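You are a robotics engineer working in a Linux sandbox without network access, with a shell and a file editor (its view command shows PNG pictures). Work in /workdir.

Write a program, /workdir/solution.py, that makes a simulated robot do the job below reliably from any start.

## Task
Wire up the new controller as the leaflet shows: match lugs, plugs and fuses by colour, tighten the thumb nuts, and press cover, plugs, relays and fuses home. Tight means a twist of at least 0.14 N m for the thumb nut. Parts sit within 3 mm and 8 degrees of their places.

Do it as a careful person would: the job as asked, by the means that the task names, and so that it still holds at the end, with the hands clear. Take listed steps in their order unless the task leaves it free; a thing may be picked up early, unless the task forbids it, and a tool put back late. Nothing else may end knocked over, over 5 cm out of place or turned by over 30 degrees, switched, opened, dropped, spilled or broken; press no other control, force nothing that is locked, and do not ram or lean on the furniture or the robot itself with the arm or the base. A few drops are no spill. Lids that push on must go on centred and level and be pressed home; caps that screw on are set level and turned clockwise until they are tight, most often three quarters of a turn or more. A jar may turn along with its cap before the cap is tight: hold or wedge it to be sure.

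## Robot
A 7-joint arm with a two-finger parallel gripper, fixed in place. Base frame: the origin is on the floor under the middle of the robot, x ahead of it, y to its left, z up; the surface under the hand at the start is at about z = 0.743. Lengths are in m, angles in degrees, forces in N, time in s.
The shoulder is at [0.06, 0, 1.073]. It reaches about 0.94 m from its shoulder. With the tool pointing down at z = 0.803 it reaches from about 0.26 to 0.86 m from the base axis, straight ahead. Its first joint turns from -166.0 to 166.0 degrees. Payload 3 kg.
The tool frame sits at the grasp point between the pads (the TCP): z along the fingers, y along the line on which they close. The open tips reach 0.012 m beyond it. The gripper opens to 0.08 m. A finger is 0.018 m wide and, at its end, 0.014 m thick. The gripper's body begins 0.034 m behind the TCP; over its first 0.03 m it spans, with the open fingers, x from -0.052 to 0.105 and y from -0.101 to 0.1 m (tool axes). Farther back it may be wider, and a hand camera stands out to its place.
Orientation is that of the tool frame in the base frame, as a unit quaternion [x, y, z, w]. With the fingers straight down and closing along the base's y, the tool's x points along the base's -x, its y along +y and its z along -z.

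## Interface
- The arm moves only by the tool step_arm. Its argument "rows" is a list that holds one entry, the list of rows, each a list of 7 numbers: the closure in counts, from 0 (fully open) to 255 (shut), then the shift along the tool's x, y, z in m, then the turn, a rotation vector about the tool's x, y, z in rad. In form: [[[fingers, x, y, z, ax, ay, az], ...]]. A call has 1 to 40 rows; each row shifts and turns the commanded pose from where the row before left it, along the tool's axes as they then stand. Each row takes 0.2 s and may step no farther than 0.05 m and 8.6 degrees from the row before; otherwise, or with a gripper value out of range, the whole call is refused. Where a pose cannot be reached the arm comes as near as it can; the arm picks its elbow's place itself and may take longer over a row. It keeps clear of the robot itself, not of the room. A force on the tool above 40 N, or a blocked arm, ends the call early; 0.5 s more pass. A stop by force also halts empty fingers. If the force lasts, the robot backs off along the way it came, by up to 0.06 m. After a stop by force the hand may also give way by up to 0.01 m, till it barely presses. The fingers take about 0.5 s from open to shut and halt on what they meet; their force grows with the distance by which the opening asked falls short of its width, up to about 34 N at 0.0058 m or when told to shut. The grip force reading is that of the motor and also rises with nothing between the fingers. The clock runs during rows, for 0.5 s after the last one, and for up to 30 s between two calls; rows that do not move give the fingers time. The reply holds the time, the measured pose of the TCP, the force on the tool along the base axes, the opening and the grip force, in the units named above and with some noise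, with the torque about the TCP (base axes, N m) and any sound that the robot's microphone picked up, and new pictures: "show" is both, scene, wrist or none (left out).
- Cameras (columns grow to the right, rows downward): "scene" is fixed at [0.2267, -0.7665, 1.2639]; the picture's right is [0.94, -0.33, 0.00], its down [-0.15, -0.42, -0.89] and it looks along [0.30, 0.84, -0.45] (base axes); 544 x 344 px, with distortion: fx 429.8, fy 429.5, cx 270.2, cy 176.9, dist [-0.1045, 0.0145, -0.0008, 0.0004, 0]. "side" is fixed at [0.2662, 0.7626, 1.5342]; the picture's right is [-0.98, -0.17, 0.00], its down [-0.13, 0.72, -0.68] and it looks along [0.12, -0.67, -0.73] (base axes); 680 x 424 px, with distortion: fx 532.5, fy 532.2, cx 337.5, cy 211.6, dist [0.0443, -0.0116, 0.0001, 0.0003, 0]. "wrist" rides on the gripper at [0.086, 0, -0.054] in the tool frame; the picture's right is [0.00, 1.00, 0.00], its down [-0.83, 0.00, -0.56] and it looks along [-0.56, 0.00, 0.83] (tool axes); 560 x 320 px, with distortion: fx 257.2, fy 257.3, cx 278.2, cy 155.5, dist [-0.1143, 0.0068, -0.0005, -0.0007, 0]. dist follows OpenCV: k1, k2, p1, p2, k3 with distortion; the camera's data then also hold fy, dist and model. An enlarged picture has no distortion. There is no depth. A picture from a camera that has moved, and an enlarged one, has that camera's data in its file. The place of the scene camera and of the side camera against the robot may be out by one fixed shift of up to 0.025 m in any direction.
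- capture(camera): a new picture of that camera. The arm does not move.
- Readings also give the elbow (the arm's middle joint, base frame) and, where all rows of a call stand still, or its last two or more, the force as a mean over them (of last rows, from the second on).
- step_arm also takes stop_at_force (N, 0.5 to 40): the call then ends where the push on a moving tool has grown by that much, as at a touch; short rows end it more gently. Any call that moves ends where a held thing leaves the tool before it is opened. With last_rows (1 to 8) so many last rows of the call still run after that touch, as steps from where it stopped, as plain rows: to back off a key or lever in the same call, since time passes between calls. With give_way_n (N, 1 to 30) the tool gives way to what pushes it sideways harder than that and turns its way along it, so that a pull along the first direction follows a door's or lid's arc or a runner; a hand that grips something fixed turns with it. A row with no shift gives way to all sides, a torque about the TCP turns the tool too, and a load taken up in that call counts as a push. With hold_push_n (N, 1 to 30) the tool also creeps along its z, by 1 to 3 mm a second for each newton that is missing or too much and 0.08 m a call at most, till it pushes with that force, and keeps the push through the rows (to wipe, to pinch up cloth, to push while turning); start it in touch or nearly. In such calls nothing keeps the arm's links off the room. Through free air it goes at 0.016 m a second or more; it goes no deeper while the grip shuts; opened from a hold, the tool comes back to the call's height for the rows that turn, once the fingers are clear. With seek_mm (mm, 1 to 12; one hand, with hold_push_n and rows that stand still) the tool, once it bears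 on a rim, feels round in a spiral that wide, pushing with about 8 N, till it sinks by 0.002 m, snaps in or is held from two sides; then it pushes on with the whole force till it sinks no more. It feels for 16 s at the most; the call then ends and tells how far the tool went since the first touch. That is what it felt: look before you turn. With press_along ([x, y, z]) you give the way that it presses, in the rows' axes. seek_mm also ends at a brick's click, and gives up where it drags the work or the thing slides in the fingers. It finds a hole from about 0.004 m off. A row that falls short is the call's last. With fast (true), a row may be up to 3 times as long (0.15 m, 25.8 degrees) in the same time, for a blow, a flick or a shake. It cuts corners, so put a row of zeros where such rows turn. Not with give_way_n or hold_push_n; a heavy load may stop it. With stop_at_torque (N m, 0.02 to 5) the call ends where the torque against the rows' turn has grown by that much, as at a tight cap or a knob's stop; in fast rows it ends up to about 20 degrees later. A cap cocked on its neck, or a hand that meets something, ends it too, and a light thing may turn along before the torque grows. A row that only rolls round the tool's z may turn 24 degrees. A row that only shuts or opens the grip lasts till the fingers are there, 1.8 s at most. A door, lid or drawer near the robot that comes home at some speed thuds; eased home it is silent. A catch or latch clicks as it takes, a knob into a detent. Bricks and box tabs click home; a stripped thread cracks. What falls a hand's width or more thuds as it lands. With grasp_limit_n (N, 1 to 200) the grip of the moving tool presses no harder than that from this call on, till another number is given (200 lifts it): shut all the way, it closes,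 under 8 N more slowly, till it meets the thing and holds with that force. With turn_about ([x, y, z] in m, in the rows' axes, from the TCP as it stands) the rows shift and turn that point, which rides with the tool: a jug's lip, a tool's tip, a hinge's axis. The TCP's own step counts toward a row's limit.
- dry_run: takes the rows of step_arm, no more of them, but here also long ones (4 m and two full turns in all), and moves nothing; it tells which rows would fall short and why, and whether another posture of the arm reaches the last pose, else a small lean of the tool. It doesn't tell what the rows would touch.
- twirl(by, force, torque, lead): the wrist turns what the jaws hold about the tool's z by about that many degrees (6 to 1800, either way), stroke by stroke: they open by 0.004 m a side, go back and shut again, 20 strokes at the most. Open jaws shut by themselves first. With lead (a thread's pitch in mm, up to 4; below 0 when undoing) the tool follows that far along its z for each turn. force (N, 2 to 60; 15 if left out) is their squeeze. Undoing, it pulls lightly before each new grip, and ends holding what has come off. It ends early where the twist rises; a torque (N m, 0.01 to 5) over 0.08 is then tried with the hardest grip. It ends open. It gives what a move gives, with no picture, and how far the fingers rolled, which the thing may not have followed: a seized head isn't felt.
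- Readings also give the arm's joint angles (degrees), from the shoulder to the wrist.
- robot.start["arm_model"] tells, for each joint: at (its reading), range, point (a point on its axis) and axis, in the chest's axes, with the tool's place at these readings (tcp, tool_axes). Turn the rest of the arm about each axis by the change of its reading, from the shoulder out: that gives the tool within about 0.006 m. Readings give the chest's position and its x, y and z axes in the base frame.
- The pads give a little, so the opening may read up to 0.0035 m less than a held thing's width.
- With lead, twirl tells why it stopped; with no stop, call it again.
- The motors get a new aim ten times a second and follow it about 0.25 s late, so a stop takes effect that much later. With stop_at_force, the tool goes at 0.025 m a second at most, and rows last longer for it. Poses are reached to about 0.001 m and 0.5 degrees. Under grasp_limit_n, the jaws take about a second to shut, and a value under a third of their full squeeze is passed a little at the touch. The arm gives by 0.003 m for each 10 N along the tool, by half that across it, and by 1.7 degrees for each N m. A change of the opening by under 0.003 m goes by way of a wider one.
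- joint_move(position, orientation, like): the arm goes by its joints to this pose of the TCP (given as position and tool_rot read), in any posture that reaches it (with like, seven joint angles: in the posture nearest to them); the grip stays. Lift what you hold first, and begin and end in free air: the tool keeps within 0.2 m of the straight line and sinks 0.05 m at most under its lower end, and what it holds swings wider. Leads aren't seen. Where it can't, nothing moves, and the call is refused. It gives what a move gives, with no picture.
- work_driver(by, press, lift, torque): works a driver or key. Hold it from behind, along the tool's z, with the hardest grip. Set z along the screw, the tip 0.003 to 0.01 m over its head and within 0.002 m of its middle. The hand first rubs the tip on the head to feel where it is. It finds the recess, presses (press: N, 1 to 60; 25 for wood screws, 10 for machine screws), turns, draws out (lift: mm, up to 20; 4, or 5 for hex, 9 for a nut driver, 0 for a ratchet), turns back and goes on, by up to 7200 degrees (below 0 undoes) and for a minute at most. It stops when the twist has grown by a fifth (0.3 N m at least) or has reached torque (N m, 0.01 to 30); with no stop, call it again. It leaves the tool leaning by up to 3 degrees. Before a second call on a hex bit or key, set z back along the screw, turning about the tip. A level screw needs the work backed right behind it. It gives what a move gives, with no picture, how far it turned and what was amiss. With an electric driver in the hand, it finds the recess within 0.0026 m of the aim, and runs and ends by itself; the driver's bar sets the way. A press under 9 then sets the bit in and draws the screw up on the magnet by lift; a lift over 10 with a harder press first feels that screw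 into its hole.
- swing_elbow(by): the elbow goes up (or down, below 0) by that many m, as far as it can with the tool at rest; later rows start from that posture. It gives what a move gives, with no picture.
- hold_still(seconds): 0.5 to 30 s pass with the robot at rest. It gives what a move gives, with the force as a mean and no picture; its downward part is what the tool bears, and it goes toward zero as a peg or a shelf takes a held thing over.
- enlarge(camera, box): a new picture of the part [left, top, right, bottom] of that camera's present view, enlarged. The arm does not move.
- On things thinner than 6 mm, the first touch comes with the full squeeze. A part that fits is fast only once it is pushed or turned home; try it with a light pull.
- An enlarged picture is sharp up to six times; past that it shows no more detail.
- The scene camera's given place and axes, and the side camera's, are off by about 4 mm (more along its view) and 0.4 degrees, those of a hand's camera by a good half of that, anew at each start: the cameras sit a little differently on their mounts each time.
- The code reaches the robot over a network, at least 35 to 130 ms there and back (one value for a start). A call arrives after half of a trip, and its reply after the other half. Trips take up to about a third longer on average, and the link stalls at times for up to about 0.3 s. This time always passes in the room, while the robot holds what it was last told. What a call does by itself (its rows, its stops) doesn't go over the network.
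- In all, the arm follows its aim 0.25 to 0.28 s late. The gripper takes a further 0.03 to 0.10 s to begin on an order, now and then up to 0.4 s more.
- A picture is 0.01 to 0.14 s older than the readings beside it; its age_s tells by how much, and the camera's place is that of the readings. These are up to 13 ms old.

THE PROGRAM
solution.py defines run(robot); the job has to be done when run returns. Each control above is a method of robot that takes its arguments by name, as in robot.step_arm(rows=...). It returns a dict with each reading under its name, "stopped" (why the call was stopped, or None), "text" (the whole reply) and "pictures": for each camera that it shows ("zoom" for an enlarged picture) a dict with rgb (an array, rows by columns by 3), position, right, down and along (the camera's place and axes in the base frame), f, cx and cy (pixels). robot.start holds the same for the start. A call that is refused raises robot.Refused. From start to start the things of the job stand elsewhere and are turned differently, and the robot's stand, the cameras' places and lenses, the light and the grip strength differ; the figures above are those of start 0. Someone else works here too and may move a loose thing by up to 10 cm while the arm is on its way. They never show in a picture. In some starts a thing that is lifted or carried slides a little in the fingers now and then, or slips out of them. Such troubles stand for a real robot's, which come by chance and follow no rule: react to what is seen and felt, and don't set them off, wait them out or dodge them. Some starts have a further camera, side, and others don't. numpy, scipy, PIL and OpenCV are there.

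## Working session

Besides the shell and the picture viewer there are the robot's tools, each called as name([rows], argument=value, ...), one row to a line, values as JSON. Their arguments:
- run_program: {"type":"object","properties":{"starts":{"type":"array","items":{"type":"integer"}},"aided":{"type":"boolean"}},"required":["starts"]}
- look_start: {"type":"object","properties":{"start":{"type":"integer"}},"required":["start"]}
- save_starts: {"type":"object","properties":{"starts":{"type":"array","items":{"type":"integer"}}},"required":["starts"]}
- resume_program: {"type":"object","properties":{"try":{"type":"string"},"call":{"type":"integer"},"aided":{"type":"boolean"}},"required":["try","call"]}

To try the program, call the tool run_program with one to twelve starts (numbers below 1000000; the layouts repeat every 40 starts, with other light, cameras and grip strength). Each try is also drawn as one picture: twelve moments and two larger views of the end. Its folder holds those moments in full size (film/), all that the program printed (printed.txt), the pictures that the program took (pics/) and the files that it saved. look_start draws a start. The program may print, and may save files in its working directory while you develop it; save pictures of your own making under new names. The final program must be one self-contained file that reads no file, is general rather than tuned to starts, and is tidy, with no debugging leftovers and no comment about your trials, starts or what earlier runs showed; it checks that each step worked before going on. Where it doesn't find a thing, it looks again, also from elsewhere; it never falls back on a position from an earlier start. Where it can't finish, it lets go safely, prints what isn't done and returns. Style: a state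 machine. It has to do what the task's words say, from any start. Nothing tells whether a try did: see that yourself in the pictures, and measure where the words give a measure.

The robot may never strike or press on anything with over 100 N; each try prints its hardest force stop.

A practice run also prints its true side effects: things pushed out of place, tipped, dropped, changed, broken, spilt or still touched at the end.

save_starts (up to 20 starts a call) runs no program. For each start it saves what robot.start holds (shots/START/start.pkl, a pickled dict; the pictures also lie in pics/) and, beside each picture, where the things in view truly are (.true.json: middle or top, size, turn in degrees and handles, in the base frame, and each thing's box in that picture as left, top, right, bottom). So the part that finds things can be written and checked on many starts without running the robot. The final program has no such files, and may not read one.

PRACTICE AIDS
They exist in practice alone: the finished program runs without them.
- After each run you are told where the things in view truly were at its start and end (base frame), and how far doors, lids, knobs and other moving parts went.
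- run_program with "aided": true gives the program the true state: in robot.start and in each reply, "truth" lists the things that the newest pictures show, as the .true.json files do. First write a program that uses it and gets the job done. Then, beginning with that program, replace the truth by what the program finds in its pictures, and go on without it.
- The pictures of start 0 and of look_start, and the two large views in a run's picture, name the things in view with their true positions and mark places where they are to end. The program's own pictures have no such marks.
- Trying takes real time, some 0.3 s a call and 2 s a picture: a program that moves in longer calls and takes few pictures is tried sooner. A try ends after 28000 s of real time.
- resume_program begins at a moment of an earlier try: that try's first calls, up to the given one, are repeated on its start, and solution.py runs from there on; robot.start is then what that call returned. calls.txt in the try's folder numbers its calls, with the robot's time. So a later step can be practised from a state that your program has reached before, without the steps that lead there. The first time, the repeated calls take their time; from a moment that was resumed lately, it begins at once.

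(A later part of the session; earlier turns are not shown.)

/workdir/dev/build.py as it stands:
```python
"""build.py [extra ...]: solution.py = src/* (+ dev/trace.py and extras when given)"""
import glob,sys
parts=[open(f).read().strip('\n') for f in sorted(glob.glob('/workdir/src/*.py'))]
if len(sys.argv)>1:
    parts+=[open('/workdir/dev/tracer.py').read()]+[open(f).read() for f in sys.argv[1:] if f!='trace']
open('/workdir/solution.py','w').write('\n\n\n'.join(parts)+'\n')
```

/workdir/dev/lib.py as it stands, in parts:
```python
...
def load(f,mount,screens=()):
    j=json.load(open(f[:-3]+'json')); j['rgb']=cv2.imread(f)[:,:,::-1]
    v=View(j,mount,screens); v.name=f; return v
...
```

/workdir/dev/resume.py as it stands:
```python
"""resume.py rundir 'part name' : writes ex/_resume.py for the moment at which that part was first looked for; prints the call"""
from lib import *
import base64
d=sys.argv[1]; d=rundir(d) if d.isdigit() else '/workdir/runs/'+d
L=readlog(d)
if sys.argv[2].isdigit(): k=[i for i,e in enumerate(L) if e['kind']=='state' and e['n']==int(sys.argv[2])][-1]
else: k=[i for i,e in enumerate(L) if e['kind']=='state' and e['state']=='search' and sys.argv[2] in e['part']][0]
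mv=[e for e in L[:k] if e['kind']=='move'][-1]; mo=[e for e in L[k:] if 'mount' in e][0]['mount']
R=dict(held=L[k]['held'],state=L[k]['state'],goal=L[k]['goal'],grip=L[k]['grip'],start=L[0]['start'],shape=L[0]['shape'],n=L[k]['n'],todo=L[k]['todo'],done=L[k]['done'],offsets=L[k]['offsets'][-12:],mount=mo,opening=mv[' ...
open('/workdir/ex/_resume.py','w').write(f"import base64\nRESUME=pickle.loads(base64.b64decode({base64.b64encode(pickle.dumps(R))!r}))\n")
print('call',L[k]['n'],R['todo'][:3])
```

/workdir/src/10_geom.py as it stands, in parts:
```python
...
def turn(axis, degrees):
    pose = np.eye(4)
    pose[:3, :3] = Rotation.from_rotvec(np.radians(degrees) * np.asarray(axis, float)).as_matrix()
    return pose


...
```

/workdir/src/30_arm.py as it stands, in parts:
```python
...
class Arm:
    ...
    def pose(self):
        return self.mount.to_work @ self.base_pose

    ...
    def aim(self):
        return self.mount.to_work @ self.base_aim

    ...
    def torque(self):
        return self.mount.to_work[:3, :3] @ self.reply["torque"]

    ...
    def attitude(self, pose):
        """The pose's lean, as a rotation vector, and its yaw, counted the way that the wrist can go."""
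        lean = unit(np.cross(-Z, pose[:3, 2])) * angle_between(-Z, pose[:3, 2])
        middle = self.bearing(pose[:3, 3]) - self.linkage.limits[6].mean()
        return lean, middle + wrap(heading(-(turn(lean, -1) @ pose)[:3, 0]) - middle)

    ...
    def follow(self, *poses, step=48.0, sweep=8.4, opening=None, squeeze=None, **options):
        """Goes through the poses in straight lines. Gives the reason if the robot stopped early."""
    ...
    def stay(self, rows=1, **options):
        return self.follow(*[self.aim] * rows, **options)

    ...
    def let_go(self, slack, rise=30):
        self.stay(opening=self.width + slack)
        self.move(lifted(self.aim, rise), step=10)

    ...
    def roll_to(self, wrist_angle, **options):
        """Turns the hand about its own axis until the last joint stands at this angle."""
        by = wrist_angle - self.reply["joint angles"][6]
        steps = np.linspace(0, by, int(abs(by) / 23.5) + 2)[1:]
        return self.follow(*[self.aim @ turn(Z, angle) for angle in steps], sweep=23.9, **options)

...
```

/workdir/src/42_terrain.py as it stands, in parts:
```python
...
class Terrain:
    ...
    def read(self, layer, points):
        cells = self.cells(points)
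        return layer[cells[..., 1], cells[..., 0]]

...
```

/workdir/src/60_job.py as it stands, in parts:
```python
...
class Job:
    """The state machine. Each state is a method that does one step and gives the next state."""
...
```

```bash
cd /workdir; cat > dev/tr.sh <<'E'
#!/bin/bash
# tr.sh run : shortened trace
d=$(ls -d /workdir/runs/$(printf %03d $((10#$1)))_start${2:-*} | head -1)
sed 's/(the readings are from after the stop)//; s/; the commanded pose.*//; s/mean force: [^|]*|\?//; s/the force on the tool changed by as much as was asked/force/; s/it sank and bears again, or is held from two sides/sank/; s/the tool went since the first touch/went/; s/stopped in row/stop/; s/  */ /g; s/\[ /[/g' $d/trace.txt
E
chmod +x dev/tr.sh; dev/tr.sh 18 | grep -v 'view\|travel\|settle\|^ #[0-9]* t[0-9]* _nut.*w2[67]\|roll_to.*w2[5678]' | cut -c1-200
```

```text
== put_in green lug (after call 98, cpu 1)
 #100 t116 seek<_inst p[35.9 0.2 32.3] y1 l1 d[0. 0. 0.] F[-0.1 0.2 2.5] w10.9/40 went: [0.001, -0.0003, -0.0009] | stop 8: sank
RING [-0.25 -0.47 0.45] {} ['stopped', 'text', 'clock', 'position', 'tool_rot', 'wrist_force', 'mean force', 'torque', 'width', 'finger_force', 'joint angles', 'elbow', "joints allow a turn about the 
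 #101 t117 let_go<_inst p[35.9 0.2 32.3] y1 l1 d[-0. -0. 0.] F[-0.2 0.2 -0.3] w18.7/0 
 #102 t118 let_go<_inst p[35.6 0. 62.2] y1 l1 d[-0.3 -0.2 -0.1] F[0. -0.1 0.2] w18.7/0 
== check green lug (after call 102, cpu 1)
== search thumb nut on the black stud (after call 102, cpu 1)
 fit identify q0.67 at[-74.9 206.4 -0.3] moved[-0.7 0.1 2.7 -0.1 0.1 0. ]
== plan thumb nut on the black stud (after call 105, cpu 2)
== pick_up thumb nut on the black stud (after call 105, cpu 2)
 fit pick_up q0.65 at[-75.2 205. -0.6] moved[-0.3 -1.4 -0.3 0.2 -0.2 -0.1]
 fit pick_up q0.61 at[-74.7 205.7 -2. ] moved[0.5 0.7 -1.5 -0.1 -0.2 -0. ]
 #109 t128 touch<pick_up p[-74.9 205.2 22.9] y55 l0 d[-0.3 -0.6 0.7] F[-0. 0.6 -0.1] w29.7/0 
 #110 t129 pick_up p[-74.9 205.2 23. ] y55 l0 d[-0.3 -0.6 0.8] F[-0.8 -0.2 0.2] w19.4/40 
 #111 t130 pick_up p[-74.5 205.2 67.5] y55 l0 d[0.1 -0.6 0.3] F[-0.1 0.2 -0.1] w19.4/40 
 fit pose_in_hand q0.73 at[2.2 -84.6 42.3] moved[0.8 -0.1 -0.4 -0.4 -1.1 0. ]
== put_in thumb nut on the black stud (after call 113, cpu 2)
 #115 t136 touch<_nut p[-1.1 -83.9 51.4] y0 l1 d[0. 0. 0.] F[-0.4 0.9 0.6] w18.9/40 stop 3: force
nut at [0.08 0.2 6.51]
 #116 t138 roll_to<_nut p[0.4 -82.7 51.4] y-108 l1 d[0. 0. 0.] F[-1.9 4.4 5.5] w18.9/40 
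nut at [-0.49 0.23 6.52]
 #123 t146 _nut<put_in p[0.2 -84.1 44.1] y152 l0 d[0.3 -0.1 0.3] F[1. -0.5 -0.6] w19.9/11 
 #124 t149 roll_to<_nut p[0. -83.6 43.4] y-71 l0 d[0.1 0.4 -0.4] F[-1.1 2.9 -0.3] w19.9/11 
T [-0.03 -0.05 -0.03]
 #127 t154 _nut<put_in p[0.1 -84. 43.7] y161 l0 d[0.2 0. -0.1] F[-0.4 0.3 0.8] w20.1/12 
 #128 t157 roll_to<_nut p[-0.3 -83.8 43.2] y-69 l0 d[-0.2 0.2 -0.6] F[-2. 3. -0.7] w20.1/12 
T [0. -0.01 0.02]
 #131 t161 _nut<put_in p[0. -84.1 43.5] y162 l0 d[0.1 -0.1 -0.3] F[1.1 1.2 0. ] w20.0/8 
 #132 t164 roll_to<_nut p[-0.2 -83.5 43. ] y-69 l0 d[-0.1 0.5 -0.8] F[-0.3 0.2 0.3] w19.9/8 
T [0.04 -0.02 0. ]
 #135 t168 _nut<put_in p[-0.2 -83.9 43.7] y162 l0 d[-0.1 0.1 -0.1] F[-0.1 0.6 0.4] w19.8/7 
 #136 t172 roll_to<_nut p[-0.3 -83.8 43.4] y-68 l0 d[-0.2 0.2 -0.4] F[0.4 -0.5 -3.1] w20.0/8 
T [0.01 -0.03 -0.02]
 #139 t177 _nut<put_in p[0.5 -84.1 43.9] y163 l0 d[0.6 -0.1 0.1] F[0.2 0.4 0.8] w19.8/11 
 #140 t180 roll_to<_nut p[-0.5 -83.4 43.1] y-68 l0 d[-0.4 0.6 -0.7] F[-0. 4.1 -0.3] w19.8/11 
T [0.03 0.02 -0.03]
 #143 t184 _nut<put_in p[0.3 -83.8 44. ] y163 l0 d[0.4 0.2 0.2] F[0.1 0.5 -0.2] w19.9/12 
 #144 t188 roll_to<_nut p[-0.1 -83.5 43.4] y-67 l0 d[-0. 0.5 -0.4] F[1.4 -0.9 -4.2] w19.9/11 
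T [0.02 0.01 0. ]
 #147 t193 _nut<put_in p[0.4 -84.2 43.9] y163 l0 d[0.5 -0.2 0.1] F[0.8 -1.1 1.7] w20.1/11 
 #148 t196 roll_to<_nut p[-0.1 -83.6 43.1] y-68 l0 d[-0. 0.4 -0.7] F[-2.4 3.2 1.2] w20.1/11 
T [0.04 0. 0.03]
 #151 t201 _nut<put_in p[0.1 -83.7 43.9] y162 l0 d[0.2 0.3 0.1] F[-0.4 -0.6 0.3] w20.0/11 
 #152 t205 roll_to<_nut p[0. -83.7 43.4] y-68 l0 d[0.1 0.3 -0.4] F[-0.8 -0. 0.7] w20.0/11 
T [-0.02 0.01 -0.03]
 #155 t210 _nut<put_in p[-0.2 -83.9 43.6] y163 l0 d[-0.1 0.1 -0.2] F[-0.7 0.1 0.4] w20.1/12 
 #156 t213 roll_to<_nut p[0.1 -84.1 43.2] y-59 l0 d[0. 0. 0.] F[0.5 -0.1 0.7] w20.2/11 stop 10: the torque grew by the amount asked
T [-0.03 0.04 0.01]
 fit _nut q0.71 at[0. -84.2 19.1] moved[0. -0.2 -0.3 0.2 -0. 0. ]
LUG black [-0.07 0.3 5.9 -0.73 0.02 10.21] 0.8317757009345794
 #163 t221 touch<comb p[42.3 -77.2 27.9] y-0 l0 d[0.3 0.2 -0.1] F[1. 0.5 0.7] w19.0/0 
 #164 t222 touch<comb p[43.6 -89. 28.4] y0 l0 d[1.6 3.8 0.4] F[5.1 12.8 -1.3] w20.0/6 
 #165 t224 comb<_nut p[43.7 -89.6 28.3] y-0 l0 d[1.7 3.2 0.3] F[4.1 11.1 -0.9] w20.2/5 
 #166 t225 comb<_nut p[41.9 -92.5 58.3] y-0 l0 d[-0.1 0.3 0.3] F[0.7 1.1 0.2] w18.8/0 
LUG black [-0.09 0.24 4.21 0.14 0.47 -3.57] 0.8543689320388349
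 #173 t266 _nut<put_in p[-0.4 -83.6 43.8] y-40 l0 d[0. 0. 0.] F[0.5 -0.5 -0.2] w31.2/0 fingers rolled: 216.0 | strokes: 5 | stopped: the twist at the wrist rose to the torque asked for
 #174 t267 _nut<put_in p[0.1 -82.7 73.8] y-39 l0 d[0.5 0.9 -0. ] F[0.3 0.5 -0.6] w31.2/0 
LUG black [-0.09 0.15 6.02 -0.26 -0.45 -4.05] 0.8586956521739131
 #178 t273 touch<comb p[41.4 -86. 28.2] y0 l0 d[-0.5 0.6 0.1] F[-0.4 0.7 -0.4] w19.2/0 
 #179 t274 touch<comb p[41.2 -82.3 28.2] y0 l0 d[-0.7 -2.1 0.1] F[-2. -6.5 0.1] w20.0/3 
 #180 t275 comb<_nut p[41.3 -81.9 28.3] y0 l0 d[-0.6 -1.7 0.2] F[-1.2 -5.2 0.4] w20.2/3 
 #181 t276 comb<_nut p[41.2 -80.1 58.6] y0 l0 d[-0.7 0.1 0.5] F[-0.5 -0.1 0.1] w19.3/0 
LUG black [-0.06 0.15 6.09 -0.27 -0.5 -2.57] 0.8172043010752689
 #189 t328 _nut<put_in p[-0.1 -83.8 44.7] y1 l0 d[0. 0. 0.] F[-0. 0.2 -0.7] w31.6/0 fingers rolled: 360.0 | strokes: 6
 #190 t328 _nut<put_in p[-0.9 -84.2 75.1] y1 l0 d[-0.8 -0.4 0.4] F[-0.1 -1.1 0.3] w31.6/0 
LUG black [-0.05 0.19 4.41 0.21 -1.83 -2.99] 0.8555555555555555
== check thumb nut on the black stud (after call 192, cpu 3)
== search thumb nut on the blue stud (after call 192, cpu 3)
 fit identify q0.77 at[-86.1 159.5 -2.4] moved[0.1 0.9 0.6 -0.2 -0. -0. ]
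== plan thumb nut on the blue stud (after call 195, cpu 4)
== pick_up thumb nut on the blue stud (after call 195, cpu 4)
 fit pick_up q0.72 at[-86.1 158.3 -2.4] moved[-0. -1.2 -0. 0.2 0.3 -1. ]
 fit pick_up q0.68 at[-86.2 158.7 -2.9] moved[-0. 0.4 -0.5 -0. -0.1 -0. ]
 #201 t342 touch<pick_up p[-86.4 159.2 21.5] y100 l0 d[-0.3 0.5 0.2] F[0.5 -0.1 0.6] w29.9/0 
 #202 t343 pick_up p[-86.4 159.1 21.9] y100 l0 d[-0.3 0.4 0.6] F[0.8 0.5 -0.3] w19.0/40 
 #203 t345 pick_up p[-86.8 158.8 66.1] y100 l0 d[-0.7 0.1 -0.2] F[-1. 0.3 -0.5] w19.0/40 
 fit pose_in_hand q0.82 at[1.1 -42.4 43.2] moved[1.2 -0.1 -0.2 0.4 0.3 0.1]
== put_in thumb nut on the blue stud (after call 205, cpu 4)
 #209 t353 touch<_nut p[-0.6 -41.8 49.9] y-0 l1 d[0. 0. 0.] F[-0.2 0.5 0.2] w19.0/40 stop 3: force
nut at [0.42 0.13 5.56]
 #210 t355 roll_to<_nut p[0.2 -41.6 49.5] y-130 l1 d[0. 0. 0.] F[3.3 2.1 -3.1] w19.0/40 
nut at [-0.05 -0.15 5.15]
 #211 t356 _nut<put_in p[-0.8 -42. 49.4] y-129 l1 d[-1. -0.4 -0.1] F[-0.8 -0.4 -0.1] w28.3/0 
 #215 t361 _nut<put_in p[-0.1 -41.8 43.2] y138 l0 d[-0.1 0.2 -0.7] F[-1.2 0.1 -0.6] w20.2/12 
 #216 t364 roll_to<_nut p[0. -42. 42.7] y-105 l0 d[0. -0. -1.2] F[-1. -1.6 0.3] w20.2/12 
T [-0.03 0.03 -0.03]
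 #219 t369 _nut<put_in p[0.1 -42. 43.7] y139 l0 d[0.1 -0. -0.2] F[-0.2 -0.4 0.3] w20.1/8 
 #220 t372 roll_to<_nut p[0. -41.6 43. ] y-106 l0 d[0. 0.4 -0.9] F[0. -0.4 1.4] w20.1/8 
T [0.01 0.03 0. ]
 #223 t376 _nut<put_in p[0. -42.1 43.1] y139 l0 d[0. -0.1 -0.8] F[0.6 0.2 -0.2] w20.2/8 
 #224 t379 roll_to<_nut p[-0.2 -41.7 42.6] y-105 l0 d[-0.2 0.3 -1.3] F[-0.8 -0.6 0.4] w19.9/12 
T [-0.01 0.01 -0.03]
 #227 t384 _nut<put_in p[0.1 -41.9 43.5] y140 l0 d[0.1 0.1 -0.4] F[-1.7 -2.1 1.2] w20.0/8 
 #228 t387 roll_to<_nut p[-0.1 -41.7 42.8] y-106 l0 d[-0.1 0.3 -1.1] F[-0.3 2.1 2.2] w20.0/7 
T [-0.01 0.03 0.03]
 #231 t391 _nut<put_in p[0.2 -42.2 43.4] y139 l0 d[0.2 -0.2 -0.5] F[-0. 0.3 -0.6] w19.8/10 
 #232 t394 roll_to<_nut p[0.1 -41.9 43.1] y-108 l0 d[0.1 0.1 -0.8] F[-2.1 -2.4 -2.6] w19.8/11 
T [-0.01 0.04 -0.03]
 #235 t400 _nut<put_in p[0.2 -42.2 43.5] y139 l0 d[0.2 -0.2 -0.4] F[0.3 0.7 0.1] w20.1/8 
 #236 t402 roll_to<_nut p[0.1 -41.8 43.1] y-107 l0 d[0.1 0.2 -0.8] F[-1.3 2.2 -1.7] w20.1/8 
T [0.04 0.03 -0.03]
 #239 t407 _nut<put_in p[0.5 -42.2 44. ] y138 l0 d[0.5 -0.2 0.1] F[-1. -0. -0.6] w20.0/12 
 #240 t410 roll_to<_nut p[-0.2 -41.4 43.2] y-108 l0 d[-0.2 0.6 -0.7] F[-0.7 -0.2 0.1] w20.0/12 
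T [0.02 0.07 -0.03]
 #243 t414 _nut<put_in p[-0.3 -41.6 43.2] y139 l0 d[-0.3 0.4 -0.7] F[-0.3 -1.5 0.2] w20.1/8 
 #244 t417 roll_to<_nut p[-0.3 -41.7 42.9] y-110 l0 d[-0.3 0.3 -1. ] F[-0.3 0.1 -0.3] w20.1/8 
T [-0.03 0.03 -0.02]
 #247 t422 _nut<put_in p[0. -42. 43.7] y137 l0 d[0. -0. -0.2] F[1.4 -0.3 0.4] w19.7/8 
 #248 t423 roll_to<_nut p[0. -42. 43.9] y34 l0 d[0. 0. 0.] F[0.7 1. 1.2] w19.7/9 stop 6: the torque grew by the amount asked
T [-0.03 -0.05 0.01]
 fit _nut q0.80 at[0.2 -42.2 18.5] moved[0.2 -0.2 -0.9 0.1 0.2 -0. ]
LUG blue [-0.59 -0.2 -0.27 0.26 1.24 -8.02] 1.0
 #255 t431 touch<comb p[41.8 -47.6 27.6] y-0 l0 d[-0.2 -0.4 -0.4] F[0. -0.2 -0.2] w18.7/0 
 #256 t433 touch<comb p[43.1 -34.7 28.1] y-0 l0 d[1.1 -1.5 0.1] F[2.8 -4.6 -1.8] w19.4/2 
 #257 t434 comb<_nut p[42.7 -34. 28.1] y-0 l0 d[0.7 -0.8 0.1] F[1.4 -3.4 -0.5] w19.3/2 
 #258 t435 comb<_nut p[41.4 -32.4 57.5] y-0 l0 d[-0.6 0.8 -0.5] F[-0.4 -0.1 0.3] w19.0/0 
LUG blue [-0.22 0.04 6.06 -0.2 -0.48 8.93] 0.8571428571428571
 #263 t473 _nut<put_in p[1.2 -43. 44.7] y-0 l0 d[0. 0. 0.] F[-0.8 -0.3 0.5] w31.8/0 fingers rolled: 360.0 | strokes: 4
 #264 t474 _nut<put_in p[1.2 -42.4 75. ] y-0 l0 d[-0. 0.6 0.3] F[0.2 -0.3 -0.3] w31.8/0 
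LUG blue [-0.59 -0.11 -0.38 0.06 0.96 7.02] 0.905982905982906
 #268 t479 touch<comb p[42.1 -37.1 28.4] y-0 l0 d[0.1 0.4 0.3] F[0.3 -0.2 0.6] w18.5/0 
 #269 t481 touch<comb p[42. -42. 28.3] y0 l0 d[-0. 3.8 0.2] F[0.7 9.9 -0.5] w19.7/5 
 #270 t482 comb<_nut p[42.1 -42.5 28.3] y0 l0 d[0.1 3.3 0.2] F[0.1 9. 0.1] w19.7/4 
 #271 t483 comb<_nut p[42.9 -45.9 58.4] y0 l0 d[0.9 -0.1 0.3] F[-0.8 0.1 1.1] w18.9/0 
LUG blue [-0.24 0.06 8.28 -0.15 -1.6 4.12] 0.7333333333333333
 #279 t507 _nut<put_in p[-0.3 -41.7 43.8] y-45 l0 d[0. 0. 0.] F[1.3 0.2 -0.1] w31.9/0 fingers rolled: 105.0 | strokes: 3 | stopped: the twist at the wrist rose to the torque asked for
 #280 t508 _nut<put_in p[-0.6 -42.3 73.9] y-45 l1 d[-0.3 -0.6 0.1] F[-0.1 0.6 -0.4] w31.9/0 
LUG blue [-0.05 0.19 8.85 -0.31 -2.74 3.92] 0.8111111111111111
== check thumb nut on the blue stud (after call 282, cpu 5)
== finish thumb nut on the blue stud (after call 282, cpu 5)
```

```bash
cd /workdir && python - <<'E'
s=open('dev/resume.py').read()
s=s.replace("""if sys.argv[2].isdigit(): k=[i for i,e in enumerate(L) if e['kind']=='state' and e['n']==int(sys.argv[2])][-1]""","""if sys.argv[2].isdigit():
    n=int(sys.argv[2]); st=dict([e for e in L if e['kind']=='state' and e['n']<=n][-1],n=n); k=len([e for e in L if e['n']<=n]); L.insert(k,st)""")
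s=s.replace("mo=[e for e in L[k:] if 'mount' in e][0]['mount']","mo=[e for e in L if 'mount' in e][-1]['mount']")
open('dev/resume.py','w').write(s)
open('ex/tq.py','w').write('''
def _go(self):
    arm=self.arm
    def T():
        t=[]
        for _ in range(3): arm.stay(); t.append(arm.torque[2])
        return np.round(np.mean(t),3)
    print([ (k,v) for k,v in arm.reply.items() if 'allow' in k or 'joint' in k])
    arm.roll_to(-100); arm.stay(opening=0); y0=arm.attitude(arm.pose)[1]
    for k in range(2):
        s=arm.follow(arm.aim@turn(Z,90),sweep=3,stop_at_torque=0.2); print('STOP',s,y0-arm.attitude(arm.pose)[1],T())
    arm.follow(arm.aim@turn(Z,-40),sweep=8); print('BACK',y0-arm.attitude(arm.pose)[1],T())
    for k in range(40):
        arm.follow(arm.aim@turn(Z,4)); t=T(); print('STEP',round(y0-arm.attitude(arm.pose)[1],1),t,arm.width,arm.reply.get('heard'))
        if abs(t)>0.8 or arm.reply.get('heard'): break
    arm.let_go(8)
Job.put_in=_go
''')
E
cd dev && python resume.py 18 157 && cd .. && python dev/build.py ex/_resume.py ex/tq.py; sed -n '155,159p' runs/018_start1/calls.txt | cut -c1-150
```

```text
call 157 ['thumb nut on the black stud', 'thumb nut on the blue stud']
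155 209.8 s step_arm
156 212.6 s step_arm
157 213.5 s step_arm
158 214.3 s step_arm
159 214.3 s enlarge
```

resume_program(try="runs/018_start1", call=157)

```text
start 1: the program ran to its end; ended at 354 s after 176 calls; force stops 0; side effects: none; picture: runs/019_start1/film.png
truly, at the start (base frame, m): red power lug middle [0.602, 0.255, 0.748], turned -97.0 degrees; yellow power lug middle [0.573, 0.19, 0.748], turned 79.0 degrees; green power lug middle [0.53, 0.214, 0.748], turned -94.0 degrees; blue power lug middle [0.479, 0.241, 0.748], turned -83.0 degrees; black power lug middle [0.458, 0.075, 0.749], turned -71.0 degrees; thumb nut middle [0.3, 0.387, 0.75], turned -64.0 degrees; thumb nut middle [0.315, 0.335, 0.75], turned -92.0 degrees; thumb nut middle [0.268, 0.309, 0.75], turned -31.0 degrees; thumb nut middle [0.301, 0.256, 0.75], turned -86.0 degrees; thumb nut middle [0.289, 0.209, 0.75], turned -118.0 degrees; terminal cover middle [0.622, 0.416, 0.752], turned -1.0 degrees; white throttle plug middle [0.485, -0.168, 0.749], turned 4.0 degrees; orange hall plug middle [0.534, -0.203, 0.749], turned -4.0 degrees; purple brake plug middle [0.581, -0.178, 0.749], turned 4.0 degrees; power relay middle [0.37, 0.37, 0.765], turned -90.0 degrees; power relay middle [0.431, 0.317, 0.756], turned 90.0 degrees
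truly, at the end (base frame, m): red power lug middle [0.602, 0.255, 0.748], turned -97.0 degrees; yellow power lug middle [0.573, 0.19, 0.748], turned 79.0 degrees; green power lug middle [0.393, 0.051, 0.762], turned 3.0 degrees; blue power lug middle [0.394, 0.008, 0.767], turned 0.0 degrees; black power lug middle [0.394, -0.031, 0.761], turned 7.0 degrees; thumb nut middle [0.3, 0.387, 0.75], turned -64.0 degrees; thumb nut middle [0.315, 0.335, 0.75], turned -92.0 degrees; thumb nut middle [0.268, 0.309, 0.75], turned -31.0 degrees; thumb nut middle [0.375, -0.034, 0.772], turned -173.0 degrees; thumb nut middle [0.289, 0.209, 0.75], turned -118.0 degrees; terminal cover middle [0.622, 0.416, 0.752], turned -1.0 degrees; white throttle plug middle [0.485, -0.168, 0.749], turned 4.0 degrees; orange hall plug middle [0.534, -0.203, 0.749], turned -4.0 degrees; purple brake plug middle [0.581, -0.178, 0.749], turned 4.0 degrees; power relay middle [0.37, 0.37, 0.765], turned -90.0 degrees; power relay middle [0.431, 0.317, 0.756], turned 90.0 degrees
```

```bash
cd /workdir; grep -v '^  #' runs/019_start1/trace.txt | cut -c1-250 | tr '\n' ';' | sed 's/STEP//g; s/None//g'
```

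```text
[('joint angles', [5.8, 9.1, -6.1, 168.1, 21.5, 2.8, 37.3]), ("joints allow a turn about the tool's z of", [110.0, -310.0])];STOP stopped in row 6: the torque grew by the amount asked; the commanded pose is now the measured one 15.20474579834778 -0.023;STOP stopped in row 2: the torque grew by the amount asked; the commanded pose is now the measured one 16.226043291516454 0.027;BACK -23.94702689666383 0.0; -20.0 0.02 18.8 ; -15.9 0.01 18.8 ; -11.9 0.01 18.8 ; -8.0 -0.017 18.8 ; -3.7 0.01 18.8 ; 0.2 0.04 18.8 ; 4.3 0.033 18.8 ; 8.3 0.033 18.8 ; 12.2 0.057 18.8 ; 16.0 0.083 18.8 ; 20.2 0.01 18.8 ; 24.1 0.19 18.8 ; 27.9 0.127 18.8 ; 32.1 0.167 18.8 ; 36.0 0.14 19.2 ; 40.2 0.11 19.400000000000002 ; 44.3 0.04 19.3 ; 48.2 -0.12 18.8 ; 52.0 0.067 18.8 ; 56.1 0.147 18.8 ; 59.9 0.143 18.9 ; 64.0 0.137 19.0 ; 68.0 0.097 19.3 ; 72.2 0.027 19.3 ; 76.2 0.007 19.0 ; 80.2 0.143 18.9 ; 84.0 0.133 19.0 ; 88.0 0.167 19.099999999999998 ; 92.1 0.103 18.9 ; 96.2 0.077 19.3 ; 100.0 0.013 19.2 ; 104.4 0.073 19.099999999999998 ; 108.1 0.1 19.0 ; 112.2 0.153 19.099999999999998 ; 116.0 0.247 18.9 ; 120.1 0.1 19.3 ; 124.4 0.07 19.099999999999998 ; 128.1 0.033 19.0 ; 132.2 -0.017 19.099999999999998 ; 136.2 0.15 19.0 ;
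```

```bash
cd /workdir
ls runs/001* runs/002*/pics | head -40; python - <<'E'
import glob,json
for f in sorted(glob.glob('/workdir/runs/00[0-2]*/pics/*zoom*.json'))[:40]:
    j=json.load(open(f)); print(f[14:],round(j['f']),[round(x,2) for x in j['along']])
E
```

```text
runs/002_start1/pics:
000_scene.json
000_scene.png
000_side.json
000_side.png
000_wrist.json
000_wrist.pngls: cannot access 'runs/001*': No such file or directory
```

```bash
cd /workdir && ls runs | head -5; ls . ; for d in runs/00[0-6]*; do echo $d $(ls $d/pics | wc -l) $(ls $d | tr '\n' ' '); done; ls runs/004_start0/pics | grep png | head -20 | tr '\n' ' '
```

```text
002_start1
004_start0
005_start0
006_start0
007_start1
dev
ex
pics
runs
shots
solution.py
src
start0
runs/002_start1 6 pics
runs/004_start0 22 calls.txt film film.png pics printed.txt solution.py
runs/005_start0 32 calls.txt film film.png pics printed.txt solution.py
runs/006_start0 60 calls.txt film film.png pics printed.txt solution.py
000_scene.png 000_side.png 000_wrist.png 001_zoom.png 002_zoom.png 003_scene.png 003_wrist.png 004_zoom.png 005_wrist.png 006_wrist.png 007_wrist.png 
```

```bash
cd /workdir && ls pics | head; python - <<'E'
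import cv2,numpy as np
ims=[cv2.imread(f'/workdir/runs/004_start0/pics/{k}_zoom.png') for k in ('001','002','004')]
print([i.shape for i in ims])
cv2.imwrite('/tmp/m.png',np.hstack([cv2.resize(i,None,fx=420/i.shape[0],fy=420/i.shape[0]) for i in ims[:2]]))
E
```

```text
[(423, 680, 3), (318, 560, 3), (318, 560, 3)]
```

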